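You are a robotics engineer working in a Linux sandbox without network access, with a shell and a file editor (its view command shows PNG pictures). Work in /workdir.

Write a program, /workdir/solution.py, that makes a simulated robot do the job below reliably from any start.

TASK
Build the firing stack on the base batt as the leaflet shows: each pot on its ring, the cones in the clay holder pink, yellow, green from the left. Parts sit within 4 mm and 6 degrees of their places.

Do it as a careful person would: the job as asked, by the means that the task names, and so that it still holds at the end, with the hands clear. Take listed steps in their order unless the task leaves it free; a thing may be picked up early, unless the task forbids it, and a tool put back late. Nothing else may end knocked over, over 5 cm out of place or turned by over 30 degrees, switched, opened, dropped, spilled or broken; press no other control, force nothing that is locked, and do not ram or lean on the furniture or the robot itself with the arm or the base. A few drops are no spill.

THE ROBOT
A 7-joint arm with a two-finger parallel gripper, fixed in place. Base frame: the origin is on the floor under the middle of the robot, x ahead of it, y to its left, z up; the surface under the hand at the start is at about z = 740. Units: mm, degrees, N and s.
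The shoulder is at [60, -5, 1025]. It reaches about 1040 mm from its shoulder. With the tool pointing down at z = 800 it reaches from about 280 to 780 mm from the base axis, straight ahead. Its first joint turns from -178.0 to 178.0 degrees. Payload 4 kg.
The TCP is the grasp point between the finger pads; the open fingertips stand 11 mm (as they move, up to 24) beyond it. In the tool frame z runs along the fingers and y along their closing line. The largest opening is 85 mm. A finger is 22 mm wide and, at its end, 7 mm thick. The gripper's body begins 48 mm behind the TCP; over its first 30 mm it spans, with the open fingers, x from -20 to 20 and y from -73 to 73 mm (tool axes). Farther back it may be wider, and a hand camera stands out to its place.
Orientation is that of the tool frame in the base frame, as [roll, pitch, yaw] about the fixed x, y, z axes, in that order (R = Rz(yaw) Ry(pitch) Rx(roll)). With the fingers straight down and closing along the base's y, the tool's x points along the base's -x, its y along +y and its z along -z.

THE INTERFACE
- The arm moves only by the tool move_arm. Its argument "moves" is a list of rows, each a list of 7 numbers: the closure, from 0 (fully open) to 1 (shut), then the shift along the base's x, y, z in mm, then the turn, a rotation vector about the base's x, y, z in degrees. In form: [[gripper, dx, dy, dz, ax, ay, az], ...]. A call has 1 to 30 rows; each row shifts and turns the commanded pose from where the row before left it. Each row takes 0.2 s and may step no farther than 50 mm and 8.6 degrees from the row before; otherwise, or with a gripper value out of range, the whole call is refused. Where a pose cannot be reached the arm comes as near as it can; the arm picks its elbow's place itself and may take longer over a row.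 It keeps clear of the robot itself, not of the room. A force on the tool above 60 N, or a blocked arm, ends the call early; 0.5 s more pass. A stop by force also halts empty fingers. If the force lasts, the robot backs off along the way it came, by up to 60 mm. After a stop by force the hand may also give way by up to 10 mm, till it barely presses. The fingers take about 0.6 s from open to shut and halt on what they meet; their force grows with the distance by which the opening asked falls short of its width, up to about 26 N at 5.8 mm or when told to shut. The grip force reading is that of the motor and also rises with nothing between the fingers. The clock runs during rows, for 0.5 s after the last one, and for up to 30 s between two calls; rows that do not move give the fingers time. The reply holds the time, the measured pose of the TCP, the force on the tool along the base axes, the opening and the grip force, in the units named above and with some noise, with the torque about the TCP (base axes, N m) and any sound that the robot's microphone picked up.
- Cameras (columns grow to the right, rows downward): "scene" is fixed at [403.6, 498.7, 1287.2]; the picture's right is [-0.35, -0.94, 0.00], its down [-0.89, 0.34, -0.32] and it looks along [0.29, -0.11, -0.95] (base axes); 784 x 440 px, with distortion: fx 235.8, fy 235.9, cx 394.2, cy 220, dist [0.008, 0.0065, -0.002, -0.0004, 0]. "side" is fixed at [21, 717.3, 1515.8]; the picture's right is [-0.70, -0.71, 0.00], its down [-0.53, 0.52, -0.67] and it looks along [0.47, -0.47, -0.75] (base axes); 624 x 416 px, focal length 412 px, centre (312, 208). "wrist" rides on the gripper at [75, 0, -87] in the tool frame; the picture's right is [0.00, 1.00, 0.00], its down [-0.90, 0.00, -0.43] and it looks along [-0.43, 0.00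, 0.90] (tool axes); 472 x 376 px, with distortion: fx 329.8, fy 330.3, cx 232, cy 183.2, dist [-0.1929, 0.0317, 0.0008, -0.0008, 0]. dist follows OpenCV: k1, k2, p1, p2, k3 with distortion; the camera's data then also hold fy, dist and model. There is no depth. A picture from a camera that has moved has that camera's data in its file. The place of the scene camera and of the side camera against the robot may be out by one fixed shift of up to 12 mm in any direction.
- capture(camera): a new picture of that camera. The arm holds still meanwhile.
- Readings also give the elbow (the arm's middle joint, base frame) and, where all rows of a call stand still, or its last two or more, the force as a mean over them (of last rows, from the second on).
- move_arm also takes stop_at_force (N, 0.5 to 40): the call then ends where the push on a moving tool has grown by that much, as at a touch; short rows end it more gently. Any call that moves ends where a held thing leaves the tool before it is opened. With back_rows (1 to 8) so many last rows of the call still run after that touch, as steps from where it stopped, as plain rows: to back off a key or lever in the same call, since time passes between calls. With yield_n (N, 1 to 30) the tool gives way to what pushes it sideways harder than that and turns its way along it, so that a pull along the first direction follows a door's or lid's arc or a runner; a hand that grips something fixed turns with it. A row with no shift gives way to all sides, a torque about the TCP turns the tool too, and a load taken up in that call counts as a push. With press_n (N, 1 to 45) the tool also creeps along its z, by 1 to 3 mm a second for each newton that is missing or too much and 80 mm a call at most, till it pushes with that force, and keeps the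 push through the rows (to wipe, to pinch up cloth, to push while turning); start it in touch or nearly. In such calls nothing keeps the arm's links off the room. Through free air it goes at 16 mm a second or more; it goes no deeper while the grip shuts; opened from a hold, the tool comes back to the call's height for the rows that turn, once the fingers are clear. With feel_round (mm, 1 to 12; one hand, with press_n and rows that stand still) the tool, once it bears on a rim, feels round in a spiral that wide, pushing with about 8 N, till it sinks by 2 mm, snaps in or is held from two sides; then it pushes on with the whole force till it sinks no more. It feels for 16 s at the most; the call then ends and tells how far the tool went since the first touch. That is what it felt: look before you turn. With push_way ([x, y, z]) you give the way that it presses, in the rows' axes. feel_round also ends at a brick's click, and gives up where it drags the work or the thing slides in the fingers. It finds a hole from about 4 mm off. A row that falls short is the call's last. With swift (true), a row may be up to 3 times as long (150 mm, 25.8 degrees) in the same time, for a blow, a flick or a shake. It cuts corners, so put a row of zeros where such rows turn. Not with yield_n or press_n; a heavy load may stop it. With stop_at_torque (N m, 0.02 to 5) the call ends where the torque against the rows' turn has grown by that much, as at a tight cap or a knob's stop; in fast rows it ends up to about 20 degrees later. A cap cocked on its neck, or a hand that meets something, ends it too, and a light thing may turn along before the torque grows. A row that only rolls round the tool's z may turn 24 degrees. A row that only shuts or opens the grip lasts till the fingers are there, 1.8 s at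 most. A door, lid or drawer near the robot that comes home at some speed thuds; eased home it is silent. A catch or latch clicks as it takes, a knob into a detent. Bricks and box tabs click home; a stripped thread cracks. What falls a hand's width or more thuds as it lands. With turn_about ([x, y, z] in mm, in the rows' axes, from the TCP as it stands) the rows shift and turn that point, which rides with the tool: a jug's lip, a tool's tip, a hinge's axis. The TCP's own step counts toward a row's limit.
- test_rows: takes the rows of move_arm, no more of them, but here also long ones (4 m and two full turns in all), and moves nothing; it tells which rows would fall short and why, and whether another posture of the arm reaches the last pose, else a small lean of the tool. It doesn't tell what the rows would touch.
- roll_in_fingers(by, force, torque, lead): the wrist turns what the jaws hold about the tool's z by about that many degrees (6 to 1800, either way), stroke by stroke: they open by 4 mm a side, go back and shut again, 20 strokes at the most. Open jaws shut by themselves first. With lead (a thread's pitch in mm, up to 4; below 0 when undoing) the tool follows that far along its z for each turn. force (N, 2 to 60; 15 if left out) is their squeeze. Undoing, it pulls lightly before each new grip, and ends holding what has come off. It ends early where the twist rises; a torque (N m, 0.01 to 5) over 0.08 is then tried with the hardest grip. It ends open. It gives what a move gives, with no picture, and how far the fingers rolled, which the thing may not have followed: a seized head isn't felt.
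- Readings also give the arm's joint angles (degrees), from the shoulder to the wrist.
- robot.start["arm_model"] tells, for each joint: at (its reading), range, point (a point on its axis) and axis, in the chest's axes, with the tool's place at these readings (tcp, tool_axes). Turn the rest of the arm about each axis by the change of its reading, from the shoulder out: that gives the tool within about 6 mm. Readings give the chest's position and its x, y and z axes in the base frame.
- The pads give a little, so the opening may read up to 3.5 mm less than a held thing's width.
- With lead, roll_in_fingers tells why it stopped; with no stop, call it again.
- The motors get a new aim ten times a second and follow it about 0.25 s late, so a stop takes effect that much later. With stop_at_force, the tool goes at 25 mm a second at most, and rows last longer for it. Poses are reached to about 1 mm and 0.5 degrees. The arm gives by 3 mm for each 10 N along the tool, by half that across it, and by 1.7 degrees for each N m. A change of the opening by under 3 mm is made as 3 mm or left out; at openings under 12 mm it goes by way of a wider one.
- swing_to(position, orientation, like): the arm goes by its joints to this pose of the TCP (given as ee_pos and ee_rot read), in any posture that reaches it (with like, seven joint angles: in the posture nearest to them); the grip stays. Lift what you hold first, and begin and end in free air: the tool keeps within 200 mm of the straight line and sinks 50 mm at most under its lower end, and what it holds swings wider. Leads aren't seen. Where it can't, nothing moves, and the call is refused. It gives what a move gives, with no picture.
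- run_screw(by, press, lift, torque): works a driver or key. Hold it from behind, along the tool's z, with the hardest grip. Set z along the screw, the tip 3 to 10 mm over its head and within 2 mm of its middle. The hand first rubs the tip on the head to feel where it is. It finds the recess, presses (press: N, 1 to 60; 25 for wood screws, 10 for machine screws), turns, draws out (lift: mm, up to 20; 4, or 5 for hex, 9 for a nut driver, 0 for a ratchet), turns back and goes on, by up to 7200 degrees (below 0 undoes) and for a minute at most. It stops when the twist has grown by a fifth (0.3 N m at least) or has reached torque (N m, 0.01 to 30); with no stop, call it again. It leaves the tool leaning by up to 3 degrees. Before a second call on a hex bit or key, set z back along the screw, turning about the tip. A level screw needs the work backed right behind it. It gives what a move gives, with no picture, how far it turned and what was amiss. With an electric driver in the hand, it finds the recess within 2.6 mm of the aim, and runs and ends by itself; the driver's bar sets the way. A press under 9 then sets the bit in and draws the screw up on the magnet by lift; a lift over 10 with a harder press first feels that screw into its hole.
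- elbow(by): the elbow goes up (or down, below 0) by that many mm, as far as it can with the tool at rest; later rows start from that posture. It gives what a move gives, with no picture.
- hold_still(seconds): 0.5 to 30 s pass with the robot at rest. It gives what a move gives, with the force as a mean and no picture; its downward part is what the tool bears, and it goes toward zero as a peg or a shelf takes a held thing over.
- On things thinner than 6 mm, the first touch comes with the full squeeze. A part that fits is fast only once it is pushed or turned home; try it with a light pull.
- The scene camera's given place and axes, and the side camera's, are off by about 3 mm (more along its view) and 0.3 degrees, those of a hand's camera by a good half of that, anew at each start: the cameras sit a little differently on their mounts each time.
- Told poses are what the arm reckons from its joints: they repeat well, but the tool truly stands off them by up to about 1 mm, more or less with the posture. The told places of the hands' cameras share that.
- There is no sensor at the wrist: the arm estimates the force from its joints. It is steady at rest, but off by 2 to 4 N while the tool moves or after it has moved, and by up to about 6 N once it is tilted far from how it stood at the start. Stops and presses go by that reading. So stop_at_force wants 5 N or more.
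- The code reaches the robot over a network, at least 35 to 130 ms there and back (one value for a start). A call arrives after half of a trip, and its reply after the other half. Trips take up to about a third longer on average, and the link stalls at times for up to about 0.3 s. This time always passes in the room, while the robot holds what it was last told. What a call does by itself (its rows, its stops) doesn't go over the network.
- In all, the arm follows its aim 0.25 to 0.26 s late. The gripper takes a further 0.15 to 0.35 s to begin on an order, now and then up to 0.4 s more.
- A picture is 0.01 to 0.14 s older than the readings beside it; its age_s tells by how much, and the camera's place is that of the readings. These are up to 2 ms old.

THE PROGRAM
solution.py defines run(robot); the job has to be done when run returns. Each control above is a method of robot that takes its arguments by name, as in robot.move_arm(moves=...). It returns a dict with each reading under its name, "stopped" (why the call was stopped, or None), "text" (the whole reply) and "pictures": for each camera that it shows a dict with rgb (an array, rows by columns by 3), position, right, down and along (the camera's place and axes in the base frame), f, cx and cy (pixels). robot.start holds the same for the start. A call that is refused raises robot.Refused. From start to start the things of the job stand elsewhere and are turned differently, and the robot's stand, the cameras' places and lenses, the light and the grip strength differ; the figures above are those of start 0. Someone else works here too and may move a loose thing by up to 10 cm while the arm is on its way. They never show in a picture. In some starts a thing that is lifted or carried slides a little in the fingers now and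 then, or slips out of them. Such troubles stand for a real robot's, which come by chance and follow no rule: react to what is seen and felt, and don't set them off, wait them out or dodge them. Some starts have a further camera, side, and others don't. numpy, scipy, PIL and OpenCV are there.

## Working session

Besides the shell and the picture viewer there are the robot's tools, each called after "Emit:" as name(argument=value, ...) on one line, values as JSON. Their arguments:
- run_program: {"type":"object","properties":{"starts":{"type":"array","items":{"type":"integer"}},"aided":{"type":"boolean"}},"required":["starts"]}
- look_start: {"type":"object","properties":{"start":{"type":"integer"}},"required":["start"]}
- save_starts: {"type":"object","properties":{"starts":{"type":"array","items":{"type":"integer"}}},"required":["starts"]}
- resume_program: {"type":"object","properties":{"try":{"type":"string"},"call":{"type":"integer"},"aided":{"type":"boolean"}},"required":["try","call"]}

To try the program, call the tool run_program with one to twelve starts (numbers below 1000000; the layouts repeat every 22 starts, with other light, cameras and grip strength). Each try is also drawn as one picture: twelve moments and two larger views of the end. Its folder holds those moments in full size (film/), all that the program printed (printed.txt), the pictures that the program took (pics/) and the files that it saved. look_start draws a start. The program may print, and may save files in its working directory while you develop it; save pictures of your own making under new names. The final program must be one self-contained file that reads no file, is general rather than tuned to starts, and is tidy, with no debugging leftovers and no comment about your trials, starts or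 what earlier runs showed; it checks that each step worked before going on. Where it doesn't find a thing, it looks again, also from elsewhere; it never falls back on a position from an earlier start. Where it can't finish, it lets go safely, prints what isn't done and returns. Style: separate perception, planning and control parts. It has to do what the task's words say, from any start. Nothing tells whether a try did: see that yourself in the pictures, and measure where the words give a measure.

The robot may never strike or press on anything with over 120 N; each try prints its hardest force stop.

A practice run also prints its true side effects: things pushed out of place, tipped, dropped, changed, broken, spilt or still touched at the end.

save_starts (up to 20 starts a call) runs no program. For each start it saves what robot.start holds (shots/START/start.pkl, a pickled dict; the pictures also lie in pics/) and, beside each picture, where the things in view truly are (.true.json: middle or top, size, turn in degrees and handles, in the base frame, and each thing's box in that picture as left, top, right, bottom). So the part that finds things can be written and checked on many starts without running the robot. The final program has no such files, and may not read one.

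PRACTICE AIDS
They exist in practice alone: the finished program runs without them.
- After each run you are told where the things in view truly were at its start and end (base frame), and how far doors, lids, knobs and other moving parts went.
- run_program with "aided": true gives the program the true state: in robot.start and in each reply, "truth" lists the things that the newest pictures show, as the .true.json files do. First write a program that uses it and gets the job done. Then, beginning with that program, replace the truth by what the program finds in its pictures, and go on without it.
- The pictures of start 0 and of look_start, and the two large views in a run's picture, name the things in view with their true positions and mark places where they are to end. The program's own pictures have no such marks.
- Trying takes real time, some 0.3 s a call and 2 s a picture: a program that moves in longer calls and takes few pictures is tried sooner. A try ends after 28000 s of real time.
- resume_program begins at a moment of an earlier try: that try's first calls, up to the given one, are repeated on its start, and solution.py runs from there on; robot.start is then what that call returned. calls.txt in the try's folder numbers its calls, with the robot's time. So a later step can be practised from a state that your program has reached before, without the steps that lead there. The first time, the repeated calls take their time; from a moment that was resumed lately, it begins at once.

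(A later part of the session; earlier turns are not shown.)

```bash
cd /workdir && cat src/c_view.py src/c_xfit.py src/c_yfind.py
```

```text
# ======================================================================================
# Perception: pictures
# ======================================================================================

PICTURE_SIZE = (560, 430)
PICTURE_MIDDLE = np.array(PICTURE_SIZE) / 2


def log_colours(rgb):
    """Brightness, red over green and green over blue, as logarithms."""
    mix = np.array([[1 / 3, 1 / 3, 1 / 3], [1, -1, 0], [0, 1, -1]], np.float32)
    return cv2.transform(np.log(np.maximum(rgb, 0) + 4), mix)


def sample(image, pixels, method=cv2.INTER_LINEAR):
    return cv2.remap(image, pixels.astype(np.float32), None, method)


@dataclass
class Eye:
    """What is learnt about the hand camera: its place, focal length and colour cast."""
    mount: np.ndarray
    zoom: float = 1.0
    table_warmth: float = -np.inf


class View:
    """One picture of the hand camera, freed of lens distortion, and where it was taken."""

    def __init__(self, picture, tool, opening, eye):
        self.tool, self.eye, self.focal = tool, eye, picture["f"]
        told = np.array([[self.focal, 0, picture["cx"] - 0.5], [0, picture.get("fy", self.focal), picture["cy"] - 0.5],
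                         [0, 0, 1]])
        distortion = np.array(picture.get("dist", np.zeros(5)), float)
        ideal = np.array([[self.focal, 0, PICTURE_MIDDLE[0]], [0, self.focal, PICTURE_MIDDLE[1]], [0, 0, 1]])
        source = cv2.initUndistortRectifyMap(told, distortion, None, ideal, PICTURE_SIZE, cv2.CV_32FC2)[0]
        smooth = cv2.GaussianBlur(picture["rgb"].astype(np.float32), (0, 0), 0.7)
        self.rgb = cv2.remap(smooth, source, None, cv2.INTER_CUBIC, borderMode=cv2.BORDER_REPLICATE)
        self.free = ((source > 2) & (source < np.array(smooth.shape[1::-1]) - 3)).all(-1).astype(np.float32)
        for link in finger_links(round(opening)):
            hull = cv2.convexHull(self.pixels(apply(inverse(eye.mount), link)).round().astype(np.int32))
            cv2.fillConvexPoly(self.free, hull, 0)
            cv2.polylines(self.free, [hull], True, 0, 5)

    @property
    def camera(self):
        return self.tool @ self.eye.mount

    @property
    def lens(self):
        focal = self.focal * self.eye.zoom
        return np.array([[focal, 0, PICTURE_MIDDLE[0]], [0, focal, PICTURE_MIDDLE[1]], [0, 0, 1]])

    def pixels(self, points):
        """Where points of the camera's frame show."""
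        return points[..., :2] / np.maximum(points[..., 2:], 1) * (self.focal * self.eye.zoom) + PICTURE_MIDDLE

    def project(self, points):
        return self.pixels(apply(inverse(self.camera), points))

    def shows(self, pixels):
        return sample(self.free, pixels.reshape(1, -1, 2), cv2.INTER_NEAREST).reshape(pixels.shape[:-1]) > 0

    def warmth(self):
        return cv2.blur(log_colours(self.rgb)[..., 1:].sum(-1), (5, 5)) * self.free

    @property
    def wood(self):
        """Which pixels have the colour of the table."""
        return np.abs(self.warmth - self.eye.table_warmth) < 0.12

    def table_share(self, points):
        """How many of these points of the table's plane lie on the table."""
        return float(sample(self.wood.astype(np.float32), self.project(points)[None]).mean())

    def tones(self):
        """Log colours against those of the table, which takes out exposure and colour cast."""
        colours = log_colours(self.rgb)
        return colours - np.median(colours[self.wood if self.wood.any() else self.free > 0], axis=0)

    def slopes(self):
        """Products of the colour gradients, from which the contrast across any line follows."""
        smooth = cv2.GaussianBlur(self.rgb, (0, 0), 1.0)
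        across, down = (cv2.Sobel(smooth, -1, *order, scale=0.25) for order in ((1, 0), (0, 1)))
        return np.dstack([(a * b).sum(-1) for a, b in ((across, across), (across, 2 * down), (down, down))])

    def likeness(self, kind):
        """How much each pixel has the colour of this kind of part, from 0 to 1."""
        brightness, first, second = cv2.split(self.tones)
        strength = np.hypot(*kind.tint)
        along = (first * kind.tint[0] + second * kind.tint[1]) / strength ** 2
        across = (first * kind.tint[1] - second * kind.tint[0]) / strength / (0.045 + 0.15 * strength)
        low, high = kind.brightness
        return (np.interp(along, (0.25, 0.7, 1.6, 2.4), (0, 1, 1, 0)) * np.exp(-across ** 2 / 2)
                * np.interp(brightness, (low - 0.4, low, high, high + 0.15), (0, 1, 1, 0))).astype(np.float32)
# ======================================================================================
# Perception: fitting a model's edges to pictures
# ======================================================================================

class Trace:
    """The edges of a part that one view shows, with their places and normals in the picture."""

    def __init__(self, view, part, others=()):
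        self.view, self.part = view, part
        eye = view.camera[:3, 3]
        samples = part.kind.shape.outline(apply(inverse(part.pose), eye))
        points = apply(part.pose, samples[:, :3])
        self.whole = len(samples)
        visible = view.shows(view.project(points)) if len(points) else np.zeros(0, bool)
        for other in others:
            if other is not part and visible.any():
                frame = inverse(other.pose)
                visible[visible] = ~other.kind.shape.hides(apply(frame, points[visible]), apply(frame, eye))
        samples, points = samples[visible], points[visible]
        self.points, self.painted = samples[:, :3], samples[:, 12] > 0
        self.pixels = view.project(points)
        self.along = unit(view.project(points + 0.1 * samples[:, 3:6] @ part.pose[:3, :3].T) - self.pixels)
        self.normals = self.along[:, ::-1] * (1, -1)

    def __len__(self):
        return len(self.points)

    def contrasts(self, poses):
        """For each pose of the part, how much contrast lies across its edges in all."""
        pick = slice(None, None, len(self) // 200 + 1)
        frames = inverse(self.view.camera) @ poses
        pixels = self.view.pixels(self.points[pick] @ frames[:, :3, :3].transpose(0, 2, 1) + frames[:, None, :3, 3])
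        u, v = self.normals[pick].T
        contrast = np.sqrt(np.abs((sample(self.view.slopes, pixels) * np.column_stack([u * u, u * v, v * v])).sum(-1)))
        return (contrast / (contrast + 20)).mean(1) * len(self)

    def match(self, reach):
        """Pairs each sample with the best edge of the picture within `reach` pixels across it."""
        offsets = np.arange(-reach - 2, reach + 2.01, 0.5)
        lines = self.pixels[:, None] + self.normals[:, None] * offsets[:, None]
        profile = sum(sample(self.view.rgb, lines + self.along[:, None] * k, cv2.INTER_CUBIC) for k in (-1, 0, 1)) / 3
        grey = profile.mean(-1)
        step = np.linalg.norm(profile[:, 5:-3] - profile[:, 3:-5], axis=-1)
        line = np.maximum((grey[:, :-8] + grey[:, 8:]) / 2 - grey[:, 4:-4], 0)
        response = np.where(self.painted[:, None], line, step)
        before, here, after = response[:, :-2], response[:, 1:-1], response[:, 2:]
        peaks = here * ((here >= before) & (here > after))
        best = np.arange(len(self)), np.argmax(peaks * np.exp(-0.5 * (offsets[5:-5] / reach) ** 2), axis=1)
        bend = np.minimum(before[best] - 2 * here[best] + after[best], -1e-6)
        self.weights = np.clip((peaks[best] - 3) / 12, 0, 1)
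        offset = offsets[5:-5][best[1]] + np.clip(0.25 * (before[best] - after[best]) / bend, -0.25, 0.25)
        self.targets = self.pixels + self.normals * offset[:, None]
        return self

    def tinted(self):
        """The share of the edges that have the part's colour on one side."""
        sides = self.pixels + self.normals * np.array([-3, -1.5, 1.5, 3])[:, None, None]
        return float(sample(self.view.likeness(self.part.kind), sides).max(0).mean())

    def misfit(self, in_camera):
        return ((self.view.pixels(apply(in_camera, self.points)) - self.targets) * self.normals).sum(1)


def solve(misfit, weights, guess, spreads, reach):
    """One robust Gauss-Newton step for unknowns that are expected near zero, within their spreads."""
    errors = misfit(guess)
    slopes = np.column_stack([(misfit(guess + nudge) - errors) / 0.01 for nudge in np.eye(len(guess)) * 0.01])
    step, stiffness = np.zeros(len(guess)), 1 / spreads ** 2
    for tolerance in reach * np.array([1.0, 0.6, 0.4, 0.3, 0.3]):
        trust = weights / (1 + ((errors + slopes @ step) / tolerance) ** 2) ** 2
        normal = slopes.T @ (slopes * trust[:, None]) + np.diag(stiffness)
        step = -np.linalg.solve(normal, slopes.T @ (trust * errors) + stiffness * guess)
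    return guess + step, errors + slopes @ step


def support_of(weights, errors):
    """The share of a model's edges that lie on edges of the pictures."""
    return float(np.mean(weights * np.exp(-errors ** 2)))


def moved(part_pose, middle, change):
    """The pose after a shift and a turn about the part's middle, both along the base's axes."""
    return shifted(turned(part_pose, middle, change[3:]), change[:3])


def traces_of(part, views, others):
    return [trace for trace in (Trace(view, part, others) for view in views) if len(trace) > 10]


def refine(group, views, others, spreads, reaches=(3, 2, 1.5)):
    """Fits parts that move as one to the views. Returns the share of their edges that the views confirm."""
    origins, middle = {part: part.pose for part in group}, group[0].middle
    change, support = np.zeros(6), 0.0
    for reach in reaches:
        traces = [trace.match(reach) for part in group for trace in traces_of(part, views, others)]
        if not traces:
            return 0.0
        cameras = [inverse(trace.view.camera) for trace in traces]
        weights = np.concatenate([trace.weights for trace in traces])

        def misfit(x):
            motion = moved(np.eye(4), middle, x)
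            return np.concatenate([trace.misfit(camera @ motion @ origins[trace.part])
                                   for trace, camera in zip(traces, cameras)])

        change, errors = solve(misfit, weights, change, np.array(spreads, float), reach)
        support = support_of(weights, errors)
        for part in group:
            part.pose = moved(origins[part], middle, change)
    return support


def wide_reaches(shape):
    """Reaches that draw in a rough guess; a small part would lose its way with the widest."""
    return [reach for reach in (20, 16, 12, 8, 6, 4, 3, 2, 1.5) if reach < 2 + shape.bound / 6]


def slide_search(part, views, others, reach, turns=(0,), axes=np.eye(3)[:2]):
    """Moves the part to the shift (along two axes) and turn at which its edges meet most contrast."""
    distance = min(np.linalg.norm(view.camera[:3, 3] - part.middle) for view in views)
    ticks = np.linspace(-reach, reach, 2 * int(np.ceil(reach / (distance / 250))) + 1)
    shifts = np.stack(np.meshgrid(ticks, ticks), -1).reshape(-1, 2) @ axes
    best = (0.0, part.pose)
    for turn in turns:
        trial = Part(part.kind, turned(part.pose, part.middle, np.cross(*axes) * turn))
        traces = traces_of(trial, views, [other for other in others if other is not part])
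        if traces:
            poses = np.repeat(trial.pose[None], len(shifts), 0)
            poses[:, :3, 3] += shifts
            scores = sum(trace.contrasts(poses) for trace in traces) / (sum(map(len, traces)) + 10)
            best = max(best, (scores.max(), poses[scores.argmax()]), key=lambda entry: entry[0])
    part.pose = best[1]


def calibrate(plate, views, eye):
    """Fits a plate and the camera's true place and focal length to views from several sides. Returns the support."""
    origin = upright(*plate.pose[:2, 3], TABLE_HEIGHT + plate.kind.raised, yaw_of(plate.pose))
    middle = apply(origin, plate.kind.shape.middle)
    spreads = np.array([10, 10, 0.8, 0.05, 0.05, 10, 2, 2, 3, 0.3, 0.3, 0.3, 0.6] + [0.35, 0.35, 0.2] * len(views))
    change = np.zeros(len(spreads))

    def adopt(x):
        plate.pose = moved(origin, middle, x[:6])
        eye.mount, eye.zoom = CAMERA_MOUNT @ pose(x[6:9], x[9:12]), 1 + x[12] / 100

    def misfit(x):
        adopt(x)
        sway = dict(zip(views, x[13:].reshape(-1, 3)))
        return np.concatenate([trace.misfit(inverse(trace.view.camera) @ shifted(plate.pose, sway[trace.view]))
                               for trace in traces])

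    adopt(change)
    for reach in wide_reaches(plate.kind.shape):
        traces = [trace.match(reach) for trace in traces_of(plate, views, ())]
        if not traces:
            return 0.0
        weights = np.concatenate([trace.weights for trace in traces])
        change, errors = solve(misfit, weights, change, spreads, reach)
        adopt(change)
    return support_of(weights, errors)
# ======================================================================================
# Perception: finding and following parts
# ======================================================================================

# How far a fit may shift (x, y, z) and turn (about x, y, z) a part, as standard deviations.
RESTING = (10, 10, 0.3, 0.1, 0.1, 10)
ASKEW = (10, 10, 6, 8, 8, 10)
SETTLED = (1.5, 1.5, 0.3, 0.05, 0.05, 1.5)
GRIPPED = (2, 2, 0.2, 0.7, 0.7, 5)
IN_HAND = (1, 1, 0.6, 1.5, 1.5, 3)
KNOCKED = (4, 4, 4, 6, 6, 6)
SET_DOWN = (3, 3, 1.5, 1, 1, 5)

# The share of a part's edges that a picture shows where the part is, and where it is not.
CERTAIN, CLEAR, CONFIRMED, GONE = 0.55, 0.45, 0.33, 0.22

# By a part's symmetry: the turn after which its patch of colour repeats, and the turns that its edges then decide.
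SEARCH_TURNS = {0: (0, [0]), 120: (0, range(0, 120, 15)), 180: (180, [-3, 0, 3]),
                360: (180, [-3, 0, 3, 177, 180, 183]), "fallen": (180, range(0, 360, 6))}
LEANINGS = [np.zeros(3)] + [lean * heading(yaw) for lean in (15, 30, 45) for yaw in range(0, 360, 1800 // (lean + 25))]


def section(shape, attitude, height, ticks):
    """Which cells of a level grid lie inside the shape at this height."""
    cells = np.stack(np.meshgrid(ticks, ticks, [height]), -1)[:, :, 0]
    return shape.gap(apply(inverse(attitude), cells)) < 0


class ColourMap:
    """Pictures laid over a level grid, to find where a colour fills a part's volume."""

    def __init__(self, views, table, middle, reach, cell):
        self.views, self.cell = views, cell
        self.corner, self.size = np.array(middle[:2]) - reach, int(2 * reach / cell)
        self.bare = self.depth(self.layer([view.wood for view in views], table) > 0.5)
        self.on_table = self.depth(self.depth(self.bare < 10) < 140) > 115

    def depth(self, cells):
        """How far inside the marked area each cell lies."""
        return np.minimum(cv2.distanceTransform(cells.astype(np.uint8), cv2.DIST_L2, 3), self.size) * self.cell

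    def layer(self, images, height):
        """The mean, over each cell, of what the images show at this height."""
        total, count = np.zeros((2, self.size, self.size), np.float32)
        grid = np.array([[self.cell, 0, self.corner[0]], [0, self.cell, self.corner[1]], [0, 0, height], [0, 0, 1]])
        flags = cv2.INTER_LINEAR | cv2.WARP_INVERSE_MAP
        for view, image in zip(self.views, images):
            mapping = view.lens @ inverse(view.camera)[:3] @ grid
            total += cv2.warpPerspective(image * view.free, mapping, total.shape, flags=flags)
            count += cv2.warpPerspective(view.free, mapping, total.shape, flags=flags)
        return total / (count + 0.01)

    def bare_spots(self, radius):
        """The middles of patches of bare table."""
        return self.corner + np.argwhere(self.bare[::10, ::10] > radius)[:, ::-1] * 10 * self.cell

    def candidates(self, kind, attitude, floor, period):
        """The likeliest poses, with their scores, of a part that rests in this attitude at this height."""
        shape = kind.shape
        surface = apply(attitude, shape.surface)
        half = int((np.linalg.norm(surface[:, :2], axis=1).max() + 12) / self.cell)
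        ticks = np.arange(-half, half + 1) * self.cell
        heights = np.arange(surface[:, 2].max() - 0.5, surface[:, 2].min(), -2.0)
        areas = np.array([section(shape, attitude, height, ticks).sum() for height in heights])
        heights = heights[np.argmax(areas > 0.3 * areas.max())::9][:3]
        images = [view.likeness(kind) for view in self.views]
        layers = [self.layer(images, floor + height) for height in heights]
        yaws = np.arange(0, period, np.clip(500 / half / self.cell, 4, 30)) if period else np.zeros(1)
        best, best_yaw = np.zeros((2, self.size, self.size), np.float32)
        for yaw in yaws:
            sections = [section(shape, upright(0, 0, 0, yaw) @ attitude, height, ticks) for height in heights]
            distance = self.depth(~sections[0])
            surround = (distance > 4) & (distance < 12)
            score = np.mean([cv2.filter2D(layer, -1, inside / np.float32(max(inside.sum(), 1)))
                             for layer, inside in zip(layers, sections)], axis=0)
            score -= cv2.filter2D(layers[0], -1, surround / np.float32(surround.sum()))
            best_yaw[score > best] = yaw
            best = np.maximum(best, score * self.on_table)
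        while best.max() > 0.08:
            row, column = np.unravel_index(best.argmax(), best.shape)
            x, y = self.corner + np.array([column, row]) * self.cell
            yield float(best[row, column]), upright(x, y, floor, best_yaw[row, column]) @ attitude
            cv2.circle(best, (int(column), int(row)), int(max(0.7 * shape.radius, 16) / self.cell), 0, -1)


def best_views(views, part, count=4):
    """The views that show most of a part from nearest by."""
    points = part.surface[::7]
    worth = [view.shows(view.project(points)).mean() ** 2 / np.linalg.norm(view.camera[:3, 3] - part.middle)
             for view in views]
    return [views[i] for i in np.argsort(worth)[::-1][:count] if worth[i] > 0.25 * max(worth)]


def overlap(part, other):
    """Whether a part would lie in another, or in its stand."""
    points = apply(part.pose, part.kind.shape.core)
    if other.kind.raised:
        points[:, 2] = np.maximum(points[:, 2], other.middle[2])
    return np.mean(other.gap(points) < 0) > 0.1


class Scene:
    """The table, the parts that have been found on it, and where they are."""

    def __init__(self):
        self.eye = Eye(CAMERA_MOUNT)
        self.table = TABLE_HEIGHT
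        self.parts = []
        self.bare_spots = []

    def learn_table(self, view):
        """Takes the warmest colour that fills a good part of any view for that of the table."""
        self.eye.table_warmth = max(self.eye.table_warmth, float(np.percentile(view.warmth[view.free > 0], 80)))

    def colour_map(self, views, middle, reach=700):
        return ColourMap(views, self.table, middle, reach, 2.5 if reach > 400 else 2.0)

    def lacking(self):
        kinds = list(LOOSE_THINGS)
        for part in self.parts:
            if part.kind in kinds:
                kinds.remove(part.kind)
        return kinds

    def forget(self, part):
        self.parts = [other for other in self.parts if other is not part]

    def has_room(self, part, ignored=None):
        return not any(overlap(part, other) for other in self.parts if other is not ignored)

    def guesses(self, kind, colours, count, floor, tilt=0, plate=None):
        """Parts that may rest at this height and tilt, each with measures of how well colour and edges agree."""
        period, turns = SEARCH_TURNS["fallen" if tilt % 180 else kind.period]
        reach, found = 4 + kind.shape.radius / 15 + (6 if tilt else 0), []
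        for colour, guess in colours.candidates(kind, kind.resting(tilt), floor, period):
            part = Part(kind, guess)
            borne = plate is None or plate.gap(np.append(part.middle[:2], floor)) < 13
            views = best_views(colours.views, part) if borne and self.has_room(part) else []
            if views:
                slide_search(part, views, self.parts, reach, turns)
                found.append((colour, refine([part], views, self.parts, RESTING), part))
            if len(found) == count:
                break
        return found

    def plates(self, views):
        """What may be the batt, likeliest first."""
        colours = self.colour_map(views, np.mean([view.tool[:3, 3] for view in views], 0))
        guesses = sorted(self.guesses(BATT, colours, 6, self.table), key=lambda guess: -guess[0] * guess[1])
        return [part for _, _, part in guesses[:3]]

    def adopt_batt(self, plate, views):
        """Calibrates the camera on a plate. Returns the batt, unless a shelf explains the views better."""
        rivals = [Part(kind, plate.pose @ upright(0, 0, 0, turn)) for kind in (BATT, SHELF) for turn in (0, 180)]
        best = max(rivals, key=lambda rival: calibrate(rival, views, self.eye))
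        if calibrate(best, views, self.eye) < CERTAIN:
            self.eye.mount, self.eye.zoom = CAMERA_MOUNT, 1.0
        elif best.kind is BATT:
            self.parts, self.table = [best], best.pose[2, 3]
            return best
        return None

    def discover(self, kinds, colours):
        """Adds one upright part for each of these kinds that the pictures show, and the stand under a shelf."""
        for kind in dict.fromkeys(kinds):
            wanted = kinds.count(kind)
            guesses = self.guesses(kind, colours, wanted + 4, self.table + kind.raised)
            for colour, support, part in sorted(guesses, key=lambda guess: -guess[0] * guess[1]):
                if wanted and colour * support > 0.12 and self.has_room(part):
                    self.parts.append(part)
                    if kind is SHELF:
                        self.parts.append(Part(STAND, shifted(part.pose, -kind.raised * UP)))
                    wanted -= 1

    def floors(self, kind):
        """The heights at which a part may have come to rest, each with the plate that would have to bear it."""
        if kind is SHELF:
            top = max(part.surface[:, 2].max() for part in self.parts)
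            return [(height, None) for height in np.arange(self.table, top + 1, kind.raised)]
        return [(self.table, None)] + [(plate.pose[2, 3] + plate.kind.shape.solids[0].z[-1], plate)
                                       for plate in self.parts if plate.kind in (BATT, SHELF)]

    def tipped_off(self, shelf, views):
        """Fits, with their supports, of a shelf that has tipped off the stack and leans against it."""
        outward = shelf.middle - next(part for part in self.parts if part.kind is BATT).middle
        azimuth = np.degrees(np.arctan2(outward[1], outward[0]))
        for lean, swerve, out, aside in itertools.product((22, 44), (-30, 0, 30), (0, 35, 70), (-20, 20)):
            shift = out * heading(azimuth) + aside * heading(azimuth + 90)
            trial = Part(SHELF, turned(shelf.pose, shelf.middle, lean * heading(azimuth + swerve + 90)))
            trial.pose = shifted(trial.pose, shift + (self.table - trial.surface[:, 2].min()) * UP)
            slide_search(trial, views, self.parts, 14, (-8, 0, 8))
            yield refine([trial], views, self.parts, ASKEW, wide_reaches(SHELF_SHAPE)), trial

    def search(self, lost, colours):
        """Poses, best first, for a lost part that may stand, lie or lean anywhere."""
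        kind, found = lost.kind, []
        for (floor, plate), tilt in itertools.product(self.floors(kind), (0, *kind.tips)):
            for colour, support, part in self.guesses(kind, colours, 2 if plate else 7, floor, tilt, plate):
                if colour * support > 0.05:
                    nearness = 1 / (1 + np.linalg.norm((part.middle - lost.middle)[:2]) / 400)
                    found.append((np.sqrt(colour) * support * nearness, part))
        if kind is SHELF:
            views = best_views(colours.views, Part(kind, upright(*lost.middle[:2], self.table)), 3)
            found += [fit for fit in self.tipped_off(lost, views or colours.views) if fit[0] > CLEAR]
        distinct = []
        for _, part in sorted(found, key=lambda entry: -entry[0]):
            alike = [other.middle for other in distinct if other.fallen == part.fallen]
            if all(np.linalg.norm(part.middle - middle) > 0.4 * kind.shape.radius for middle in alike):
                distinct.append(part)
        return [part.pose for part in distinct]

    def track(self, part, views, spreads, reach=0.0, turns=(0,), axes=np.eye(3)[:2]):
        """Follows a part from where it was last known; it stays there unless the views confirm the fit."""
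        others = [other for other in self.parts if other is not part]
        best = Part(part.kind, part.pose)
        support = refine([best], views, others, spreads)
        if reach:
            searched = Part(part.kind, part.pose)
            slide_search(searched, views, others, reach, turns, axes)
            rival = refine([searched], views, others, spreads)
            if rival > support + 0.02:
                best, support = searched, rival
        if support > CONFIRMED:
            part.pose = best.pose
        return support

    def track_held(self, part, view):
        """Follows a part in the fingers, where it may have slid down and swung about their closing line."""
        pads, line = apply(view.tool, (0, 0, finger_reach(30) - 5)), view.tool[:3, 1]
        down, origin = unit(line * line[2] - UP), part.pose
        ways = list(itertools.product(np.arange(0, 6 if part.kind in CONES else 22, 1.5), range(-24, 25, 2)))
        poses = np.array([turned(shifted(origin, slide * down), pads, swing * line) for slide, swing in ways])
        oddness, others = 0.004 * np.abs(ways).sum(1), [other for other in self.parts if other is not part]
        traces = traces_of(part, [view], others)
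        best = (refine([part], [view], others, IN_HAND), part.pose)
        if traces and best[0] < 0.65:
            for way in np.argsort(oddness / 2 - traces[0].contrasts(poses) / len(traces[0]))[:4]:
                part.pose = poses[way]
                support = refine([part], [view], others, IN_HAND) - oddness[way]
                best = max(best, (support, part.pose), key=lambda fit: fit[0])
        part.pose = best[1] if best[0] > CONFIRMED else origin
        if best[0] <= CONFIRMED and part.kind not in CONES:
            self.track(part, [view], KNOCKED, 14, range(-24, 25, 6), view.tool[:3, [2, 0]].T)
        return best[0]

    def examine(self, part, views):
        """Fits a part that may be turned otherwise than guessed, or lean. Returns the support."""
        others = [other for other in self.parts if other is not part]
        weight = apply(part.pose, part.kind.shape.core.mean(0))
        starts = [part.pose]
        if part.fallen or part.kind.period == 360:
            starts.append(turned(part.pose, weight, 180 * UP))
        if part.fallen and 180 in part.kind.tips:
            starts.append(upright(*weight[:2], part.surface[:, 2].min()) @ part.kind.resting(180))
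        turns = range(-45, 61, 15) if part.kind in CONES and not part.fallen else range(-10, 11, 5)
        best = (0.0, part.pose)
        for lean, start in itertools.product(LEANINGS, starts):
            if lean.any() and best[0] > CERTAIN:
                break
            trial = Part(part.kind, turned(start, weight, lean))
            slide_search(trial, views, others, 14, turns if part.kind.period or part.fallen or lean.any() else (0,))
            fits = [] if lean.any() else [(refine([trial], views, others, RESTING), trial.pose)]
            support = refine([trial], views, others, ASKEW, wide_reaches(part.kind.shape))
            fits += [(support - (0.15 if lean.any() else 0.1), trial.pose)] if self.has_room(trial, part) else []
            best = max([best, *fits], key=lambda fit: fit[0])
        support, part.pose = best
        return support if self.has_colour(part, views) else 0.0

    def track_together(self, group, views):
        """Follows a part on the table and all that it bears. Returns False if the views show that they are gone."""
        foot = group[0].pose
        for part in group:
            part.pose = upright(*foot[:2, 3], self.table, yaw_of(foot)) @ inverse(foot) @ part.pose
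        if sum(len(trace) for part in group for trace in traces_of(part, views, self.parts)) < 150:
            return True
        before = [part.pose for part in group]
        support = refine(group, views, self.parts, SETTLED, (5, 3, 2, 1.5))
        if support < CONFIRMED:
            for part, earlier in zip(group, before):
                part.pose = earlier
        return support > GONE

    def has_colour(self, part, views):
        return any(trace.tinted() > 0.25 for trace in traces_of(part, views, self.parts))

    def plain_views(self, part, views):
        """The views that show nearly all of a part from near by."""
        near = [view for view in views if np.linalg.norm(part.middle - view.camera[:3, 3]) < 340]
        return [trace.view for trace in traces_of(part, near, self.parts) if len(trace) > max(30, 0.7 * trace.whole)]

    def is_gone(self, part, view):
        """Whether the view should show the part plainly, and does not."""
        return bool(self.plain_views(part, [view])) and self.track(part, [view], RESTING, 4) < GONE
```

```bash
cd /workdir && cat src/d_kinematics.py src/e_planner.py src/f_arm.py
```

```text
# ======================================================================================
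# Planning: the arm
# ======================================================================================

TOOL_DOWN = np.diag([-1.0, 1.0, -1.0, 1.0])
UPPER_ARM, FOREARM, WRIST_TO_TCP = 420.8, 314.4, 309.0


def tool_pose(position, yaw, lean=0.0):
    """The fingers point down, the camera looks toward `yaw`; a lean raises the camera's side."""
    return upright(*position, yaw) @ pose(turn=(0, lean, 0)) @ TOOL_DOWN


class Kinematics:
    """What the arm reaches with its elbow up, and paths that swing round its shoulder."""

    def __init__(self, start):
        foot, shoulder = start["arm_model"]["point"][:2]
        self.shoulder = np.array(start["chest position"]) + (foot[0], foot[1], shoulder[2])

    def polar(self, tool):
        """Azimuth, radius, height, spin (0..360, 180 in the wrist's middle) and lean of a pose."""
        offset = tool[:3, 3] - self.shoulder
        azimuth = np.degrees(np.arctan2(offset[1], offset[0]))
        local = upright(0, 0, 0, -azimuth) @ tool @ TOOL_DOWN
        lean = unit(np.cross(UP, local[:3, 2])) * tilt_of(local)
        spin = yaw_of(pose(turn=-lean) @ local) % 360
        return np.array([azimuth, np.hypot(*offset[:2]), tool[2, 3], spin, *lean[:2]])

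    def from_polar(self, azimuth, radius, height, spin, lean_x=0.0, lean_y=0.0):
        base = upright(*self.shoulder[:2], 0, azimuth)
        return base @ pose((radius, 0, height), (lean_x, lean_y, 0)) @ tool_pose((0, 0, 0), spin)

    def posture(self, tool):
        """The distance from shoulder to wrist, the wrist's bend and its roll."""
        along = tool[:3, 2]
        wrist = tool[:3, 3] - WRIST_TO_TCP * along - self.shoulder
        span = np.linalg.norm(wrist)
        cosine = (span ** 2 + FOREARM ** 2 - UPPER_ARM ** 2) / (2 * span * FOREARM)
        slope = np.arcsin(wrist[2] / span) - np.arccos(np.clip(cosine, -1, 1))
        outward = unit(wrist * (1, 1, 0))
        forearm = outward * np.cos(slope) + UP * np.sin(slope)
        hinge = unit(np.cross(along, forearm))
        bend = angle_between(forearm, along) * np.sign(np.dot(hinge, np.cross(outward, UP)))
        return span, bend, np.degrees(np.arctan2(-hinge @ tool[:3, 0], hinge @ tool[:3, 1]))

    def strain(self, tool):
        """Zero for an easy pose, about one near the arm's limits, infinite beyond them."""
        span, bend, roll = self.posture(tool)
        spin = self.polar(tool)[3] - 180
        if not 290 < span < 722 or not 8 < bend < 112 or max(abs(roll), abs(spin)) > 158:
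            return np.inf
        beyond = ((span - 680) / 40, (330 - span) / 40, (28 - bend) / 15, (max(abs(roll), abs(spin)) - 110) / 35)
        return float(np.sum(np.maximum(beyond, 0) ** 2))

    def drawn_in(self, tool):
        """The pose, drawn toward the shoulder until the arm reaches it."""
        outward = unit((tool[:3, 3] - self.shoulder) * (1, 1, 0))
        for _ in range(60):
            if self.posture(tool)[0] < 722:
                break
            tool = shifted(tool, -4 * outward)
        return tool

    def swing(self, start, end, spin=None):
        """Poses from start to end round the shoulder; `spin` tells how far the wrist is wound."""
        first, last = self.polar(start), self.polar(end)
        if spin is not None:
            first[3] = spin + wrap(first[3] - spin)
        return [self.from_polar(*(first + (last - first) * k)) for k in np.linspace(0, 1, 25)]
# ======================================================================================
# Planning: grasps, routes and viewpoints
# ======================================================================================

APPROACH = 65.0       # how far before a grasp the hand stops to look
LIFT = 28.0           # how far a part goes straight up or down over its place
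RELEASE_PLAY = 9.0    # by how much the fingers open to let go
DRAGS = (35.0, 80.0)  # how far a part may be slid away from what hems it in
LEANS = (0, 12, 22, 32, 42)
SIDE_LEANS = (45, 38, 52, 60, 75, 90, 110, 122, 135)
LEDGES = [(-100, 10, 16, -90), (100, 10, 16, 90), (-50, 75, 16, 180), (50, 75, 16, 180),
          (-100, 50, 16, -90), (100, 50, 16, 90)]


def hand_points(opening):
    return np.vstack([*finger_links(round(opening)), HAND_BODY])


def pad_points(opening):
    return np.vstack(finger_links(round(opening))[:2])


def backed(tool, distance):
    return shifted(tool, -distance * tool[:3, 2])


def grip_on(kind, height, yaw, lean, roll=0.0):
    """The tool in the part's frame, with the pads across its axis and their lowest corners at `height`."""
    bite = min(12.0, (kind.shape.height - height) / 2)
    tool = tool_pose((0, 0, 0), yaw, lean) @ pose(turn=(roll, 0, 0))
    tool = backed(tool, finger_reach(kind.grip_width) - bite)
    return shifted(tool, (height - apply(tool, pad_points(kind.grip_width))[:, 2].min()) * UP)


def standing_grips(kind):
    ways = itertools.product(enumerate(kind.grip_heights), kind.grip_yaws, LEANS, kind.grip_rolls)
    for (rank, height), yaw, lean, roll in ways:
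        yield 0.8 * rank + (lean / 25) ** 2 + (roll / 5) ** 2, grip_on(kind, height, yaw, lean, roll), kind.grip_width


def side_grips(part):
    """Grips across a round part that lies, with the fingertips just off the ground or just under its axis."""
    kind = part.kind
    levels = part.surface[:, 2].min() + 2.5, part.middle[2] - 7
    ways = itertools.product(enumerate((0.55, 0.4, 0.7)), enumerate(levels), SIDE_LEANS, (1, -1))
    for (rank, share), (shallow, level), lean, side in ways:
        grip = tool_pose((0, 0, share * kind.shape.height), 90 * side, lean * side)
        tool = part.pose @ grip
        lack = max(level - apply(tool, pad_points(kind.grip_width))[:, 2].min(), 0)
        yield 0.4 * rank + 2 * shallow + abs(lean - 45) / 30, backed(grip, lack / max(-tool[2, 2], 0.1)), kind.grip_width


def end_grips(kind, depth):
    """Grips on both ends of a part that lies, with the fingertips this far under its axis."""
    length = kind.shape.height
    for side, lean in itertools.product((1, -1), (0, 20, -20, 40, -40)):
        from_above = tool_pose((0, -depth, length / 2), 90, 90) @ pose(turn=(0, 0, 90 * side))
        corner = pose((11 * np.sign(lean), 0, -finger_reach(length)))
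        yield 3 + (lean / 25) ** 2, from_above @ pose(turn=(0, lean, 0)) @ corner, length


def tip_grips(kind):
    """Grips on a lying cone's tip. Pads slide off its slopes, so the tip has to jut out over a ledge."""
    for side, lean in itertools.product((1, -1), SIDE_LEANS):
        yield abs(lean - 45) / 30, grip_on(kind, kind.shape.height / 2 + 4, 90 * side, lean * side), 13.0


def grips_on(part):
    """The grips on a part that come from above, as (cost of the style, grip, width), plainest first."""
    kind = part.kind
    if not part.fallen:
        grips = standing_grips(kind)
    elif kind in CONES:
        grips = [*tip_grips(kind), *end_grips(kind, 0.3)]
    else:
        grips = [*side_grips(part), *(end_grips(kind, 9) if kind in (VASE, SHORT_PROP) else ())]
    return sorted((entry for entry in grips if (part.pose @ entry[1])[2, 2] < -0.4), key=lambda entry: entry[0])


@dataclass
class Grasp:
    grip: np.ndarray  # the tool's pose in the part's frame
    width: float      # of the part between the pads; 0 if the shut fingers only bear on it
    opening: float    # of the fingers on their way in
    goal: np.ndarray  # where the part is set down
    cost: float
    stopover: bool = False


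class Planner:
    def __init__(self, kinematics, scene):
        self.arm, self.scene = kinematics, scene
        self.failed = []  # poses of the tool that did not work out

    def clearance(self, points, ignored=(), horizon=30.0):
        """The least distance from these points to any part."""
        least, low, high = horizon, points.min(0), points.max(0)
        for part in self.scene.parts:
            shape = part.kind.shape
            if part in ignored or np.linalg.norm(part.middle - np.clip(part.middle, low, high)) > shape.bound + least:
                continue
            local = apply(inverse(part.pose), points)
            local = local[((local > shape.box[0] - least) & (local < shape.box[1] + least)).all(1)]
            if len(local):
                least = min(least, shape.gap(local).min())
        return least

    def hand_cost(self, part, place, grip, opening, rise):
        """Zero where the hand easily comes, sees and goes; infinite where it cannot reach or would touch."""
        tool, shape = place @ grip, part.kind.shape
        strain = max(self.arm.strain(at) for at in (tool, shifted(tool, rise * UP), backed(tool, APPROACH)))
        hand = apply(tool, hand_points(opening))
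        if strain == np.inf or hand[:, 2].min() < self.scene.table + 0.4:
            return np.inf
        way = np.vstack([hand - tool[:3, 2] * back for back in (0, 12, 30, APPROACH)])
        room = min(self.clearance(way, (part,)), 4 * (hand[:, 2].min() - self.scene.table) + 1.5)
        if room < 1.5 or shape.gap(apply(inverse(place), way)).min() < 0.8:
            return np.inf
        middle = apply(place, shape.middle)
        sights = np.vstack([np.linspace(apply(backed(tool, back), CAMERA_MOUNT[:3, 3]), middle, 30)[:-3]
                            for back in (0, APPROACH)])
        blind = self.clearance(sights, (part,), 5) < 2
        failures = sum(np.linalg.norm(tool[:3, 3] - other[:3, 3]) < 15
                       and np.linalg.norm(turn_of(tool @ inverse(other))) < 20 for other in self.failed)
        return strain + (max(12 - room, 0) / 5) ** 2 + self.overhang(hand, middle, shape) + 3 * blind + 4 * failures

    def overhang(self, hand, middle, shape):
        """A cost for reaching out beyond a far part, where the leaflet leans."""
        outward = (middle - self.arm.shoulder) * (1, 1, 0)
        beyond = ((hand - middle) @ unit(outward) - 0.58 * (hand[:, 2] - self.scene.table)).max() - shape.radius
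        return (max(beyond - 10, 0) / 15) ** 2 if np.linalg.norm(outward) > 600 else 0.0

    def grasp(self, part, start, goals):
        """The best grasp by which the part can be both taken at `start` and set down at one of the goals, or None."""
        best, places = Grasp(None, 0, 0, None, np.inf), {}
        for style, grip, width in grips_on(Part(part.kind, start)):
            if style >= best.cost:
                break
            openings = [min(width + play, FULL_OPENING) for play in ((10,) if part.kind is SHELF else (22, 11))]
            pick, opening = min((self.hand_cost(part, start, grip, opening, LIFT) + 0.7 * rank, opening)
                                for rank, opening in enumerate(openings))
            spin = self.arm.polar(start @ grip)[3]
            for goal in goals if style + pick < best.cost else ():
                key = tuple((goal @ grip).round(2).flat)
                if key not in places:
                    places[key] = (self.hand_cost(part, goal, grip, width + RELEASE_PLAY, 2 * LIFT),
                                   self.arm.polar(goal @ grip)[3])
                place, final_spin = places[key]
                cost = style + pick + place + abs(spin - final_spin) / 400 + abs(spin - 180) / 600
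                if cost < best.cost:
                    best = Grasp(grip, width, opening, goal, cost)
        return best if best.cost < np.inf else None

    def rests_on_table(self, part, attitude):
        """For a few free spots of the table, nearest first, the poses of a part in this attitude."""
        spots = [np.append(spot, self.scene.table) for spot in self.scene.bare_spots
                 if 420 < np.linalg.norm(spot - self.arm.shoulder[:2]) < 700]
        chosen = []
        for spot in sorted(spots, key=lambda spot: np.linalg.norm(spot - part.middle)):
            apart = len(chosen) < 5 and all(np.linalg.norm(spot - other) > 70 for other in chosen)
            if apart and self.clearance(np.linspace(spot, spot + 30 * UP, 5), (part,), 60) >= 60:
                chosen.append(spot)
        return [[upright(*spot, yaw) @ attitude for yaw in range(0, 360, 15)] for spot in chosen]

    def rests_on_ledges(self, part):
        """For each free stretch of the batt's rim, the pose in which a lying part's tip juts out over it."""
        rests = [batt.pose @ upright(*ledge) @ part.kind.resting(part.kind.tips[0])
                 for batt in self.scene.parts if batt.kind is BATT for ledge in LEDGES]
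        return [[rest] for rest in rests if self.scene.has_room(Part(part.kind, rest))]

    def rests_on_stands(self):
        """For each empty stand, the pose of a shelf on it."""
        rests = [shifted(stand.pose, SHELF.raised * UP) for stand in self.scene.parts if stand.kind is STAND]
        return [[rest] for rest in rests if self.scene.has_room(Part(SHELF, rest))]

    def stopover(self, part, places, goals):
        """The best grasp that sets the part aside at one of the places, from where it can go on to one of the goals."""
        options = []
        for rests in filter(lambda rests: self.grasp(part, part.pose, rests), places):
            alike = not part.kind.period and tilt_of(rests[0]) < 1
            following = [self.grasp(part, rest, goals or [rest]) for rest in rests[:1 if alike else None]]
            costs = np.resize([grasp.cost if grasp else np.inf for grasp in following], len(rests))
            grasp = self.grasp(part, part.pose, [rest for rest, cost in zip(rests, costs) if cost < costs.min() + 1.5])
            if grasp:
                options.append(replace(grasp, cost=grasp.cost + costs.min(), stopover=True))
                if options[-1].cost < 12:
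                    break
        return min(options, key=lambda option: option.cost, default=None)

    def turning_move(self, part):
        """The grasp that lays a fallen part down where it can be stood up. One on its head is tried from all sides."""
        kind, on_head = part.kind, tilt_of(part.pose) > 150
        lying = kind.resting(kind.tips[0] if on_head else tilt_of(part.pose))
        places = self.rests_on_ledges(part) if kind in CONES else self.rests_on_table(part, lying)
        standing = [rest for rests in self.rests_on_table(part, np.eye(4))[:2] for rest in rests[::2]]
        for twin in kind.twins(part.pose)[::3] if on_head else [part.pose]:
            part.pose = twin
            grasp = self.stopover(part, places, standing)
            if grasp:
                return grasp
        return None

    def dragging_move(self, part):
        """Where the shut fingers bear on a lying part, to slide it toward bare table and away from its neighbours."""
        points = part.surface
        crown = points[points[:, 2] > points[:, 2].max() - 2].mean(0)
        below = [part] + [other for other in self.scene.parts if other.middle[2] < points[:, 2].min()]
        ways = [np.append(way, 0) for way in sorted(self.scene.bare_spots - crown[:2], key=np.linalg.norm)[:60]]
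        for length in DRAGS:
            shift = max((length * unit(way) for way in ways), default=np.zeros(3),
                        key=lambda shift: sum(self.clearance(points + k * shift, below) for k in (0.2, 0.5, 1)))
            if self.clearance(points + shift, below) > self.clearance(points, below) + 8:
                break
        else:
            return None
        goal, options = shifted(part.pose, shift), []
        for yaw, lean in itertools.product(range(0, 360, 15), LEANS[:3]):
            grip = inverse(part.pose) @ backed(tool_pose(crown, yaw, lean), finger_reach(0) + 4)
            cost = sum(self.hand_cost(part, place, grip, 0, LIFT) for place in (part.pose, goal)) + lean / 5
            options.append(Grasp(grip, 0, 0, goal, cost, stopover=True))
        return min((option for option in options if option.cost < np.inf), key=lambda option: option.cost, default=None)

    def next_move(self, part, goal):
        """The grasp that brings a part to its goal; failing that, or with no goal, one that moves it aside."""
        goals = [] if goal is None else part.kind.twins(goal)
        grasp = self.grasp(part, part.pose, goals) if goals and not part.fallen else None
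        if not grasp:
            places = self.rests_on_stands() if part.kind is SHELF else self.rests_on_table(part, np.eye(4))
            grasp = self.stopover(part, places, goals)
        if not grasp and part.fallen:
            grasp = self.turning_move(part) or self.dragging_move(part)
        return grasp

    def route(self, start, end, spin, opening, load=None):
        """Legs that lead up, round the shoulder and down, over all that stands in between."""
        body = hand_points(opening)[::3]
        if load:
            body = np.vstack([body, apply(inverse(start), load.surface[::2])])

        def room(poses):
            clouds = [apply(tool, body) for tool in poses]
            return min(min(self.clearance(cloud, (load,), 22), cloud[:, 2].min() - self.scene.table) for cloud in clouds)

        needed, best = min(room([start, end]), 21) - 1, (-np.inf, None)
        needed_across = needed if np.linalg.norm(start[:2, 3] - end[:2, 3]) < 25 else 20
        swing = self.arm.swing(start, end, spin)
        for height in np.arange(min(start[2, 3], end[2, 3]), self.scene.table + 380, 20):
            raised = [self.arm.drawn_in(shifted(tool, max(height - tool[2, 3], 0) * UP)) for tool in swing]
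            legs = [[self.arm.drawn_in(between(start, raised[0], k)) for k in (0.25, 0.5, 0.75, 1)], raised[1:],
                    [self.arm.drawn_in(between(raised[-1], end, k)) for k in (0.25, 0.5, 0.75)] + [end]]
            slack = min(room(legs[0] + legs[2]) - needed, room(legs[1]) - needed_across)
            best = max(best, (slack, legs), key=lambda entry: entry[0])
            if slack >= 0:
                break
        return best[1] or [[start], swing[1:]]

    def viewpoint(self, target, distance, spin, tilt=0.0):
        """A pose from which the camera has the target in the free part of its picture."""
        azimuth = self.arm.polar(tool_pose(target, 0))[0]
        sight = CAMERA_MOUNT[:3, 3] + distance * unit(np.array([-0.3, 0, 1]))
        options = []
        for lean in (0, 10, 20, 30, 40, 50, -10, -20):
            tool = self.arm.from_polar(azimuth, 0, 0, spin, 0, -lean) @ pose(turn=(0, -tilt, 0))
            tool[:3, 3] = target - tool[:3, :3] @ sight
            while self.clearance(apply(tool, hand_points(FULL_OPENING))) < 25:
                tool = shifted(tool, 10 * UP)
            options.append((self.arm.strain(tool) + abs(lean) / 40, tool))
        return self.arm.drawn_in(min(options, key=lambda option: option[0])[1])
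# ======================================================================================
# Control: moving the arm
# ======================================================================================

def paced(path, step, turn):
    """Poses along a path, one for each row, that start and end gently."""
    legs = [max(np.linalg.norm(b[:3, 3] - a[:3, 3]) / step, np.linalg.norm(turn_of(b @ inverse(a))) / turn, 1e-6)
            for a, b in zip(path, path[1:])]
    marks = np.concatenate([[0], np.cumsum(legs)])
    if marks[-1] < 1e-3:
        return []
    count = int(np.ceil(marks[-1] + min(marks[-1], 1.5)))
    speeds = np.minimum(np.minimum(np.arange(count), np.arange(count)[::-1]) + 1, 2.5) / 2.5
    while marks[-1] > speeds.sum():
        speeds = np.insert(speeds, len(speeds) // 2, 1.0)
    places = np.interp(np.cumsum(speeds) / speeds.sum() * marks[-1], marks, np.arange(len(path)))
    legs = np.minimum(places.astype(int), len(path) - 2)
    return [between(path[leg], path[leg + 1], place - leg) for leg, place in zip(legs, places)]


class Arm:
    """Turns poses into rows, and keeps track of the commanded pose that rows start from."""

    def __init__(self, robot):
        self.robot = robot
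        self.reading = robot.start
        self.aim = self.tool
        self.opening = FULL_OPENING

    @property
    def tool(self):
        turn = Rotation.from_euler("xyz", self.reading["ee_rot"], degrees=True)
        return pose(self.reading["ee_pos"], turn.as_rotvec(degrees=True))

    @property
    def width(self):
        return self.reading["width"]

    @property
    def lost_hold(self):
        return self.width < 4 or "left the tool" in (self.reading["stopped"] or "")

    @property
    def spin(self):
        return self.reading["joint angles"][6] + 180

    @property
    def bent_back(self):
        return self.reading["joint angles"][5] < -5

    def send(self, poses, **options):
        """Runs one row for each pose. Returns whether the arm got through them."""
        for first in range(0, len(poses), 30):
            rows, closure = [], float(np.clip(1 - self.opening / FULL_OPENING, 0, 1))
            for target in poses[first:first + 30]:
                step = [*(target[:3, 3] - self.aim[:3, 3]), *turn_of(target @ inverse(self.aim))]
                rows.append([closure] + [round(float(value), 3) for value in step])
                self.aim = target
            self.reading = self.robot.move_arm(moves=rows, **options)
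            if self.reading["stopped"] or "out of reach" in self.reading["text"]:
                self.aim = self.tool
                return False
        self.aim = between(self.aim, self.tool, 0.3)
        return True

    def follow(self, *legs, step=45.0, **options):
        """Goes along each leg, a list of poses, slowing at its end."""
        poses = [self.aim]
        for leg in legs:
            poses += paced([poses[-1], *leg], step, 8.2)
        return self.send(poses[1:] + poses[-1:], **options)

    def swing_to(self, tool, like):
        """Goes to a pose by the joints, in the posture that is nearest to these joint angles."""
        turn = Rotation.from_matrix(tool[:3, :3]).as_euler("xyz", degrees=True)
        with contextlib.suppress(self.robot.Refused):
            self.reading = self.robot.swing_to(position=tool[:3, 3].tolist(), orientation=turn.tolist(),
                                               like=[float(angle) for angle in like])
        self.aim = self.tool

    def set_opening(self, opening):
        self.opening = opening
        self.send([self.aim])

    def picture(self):
        return self.robot.capture(camera="wrist")["pictures"]["wrist"]
```

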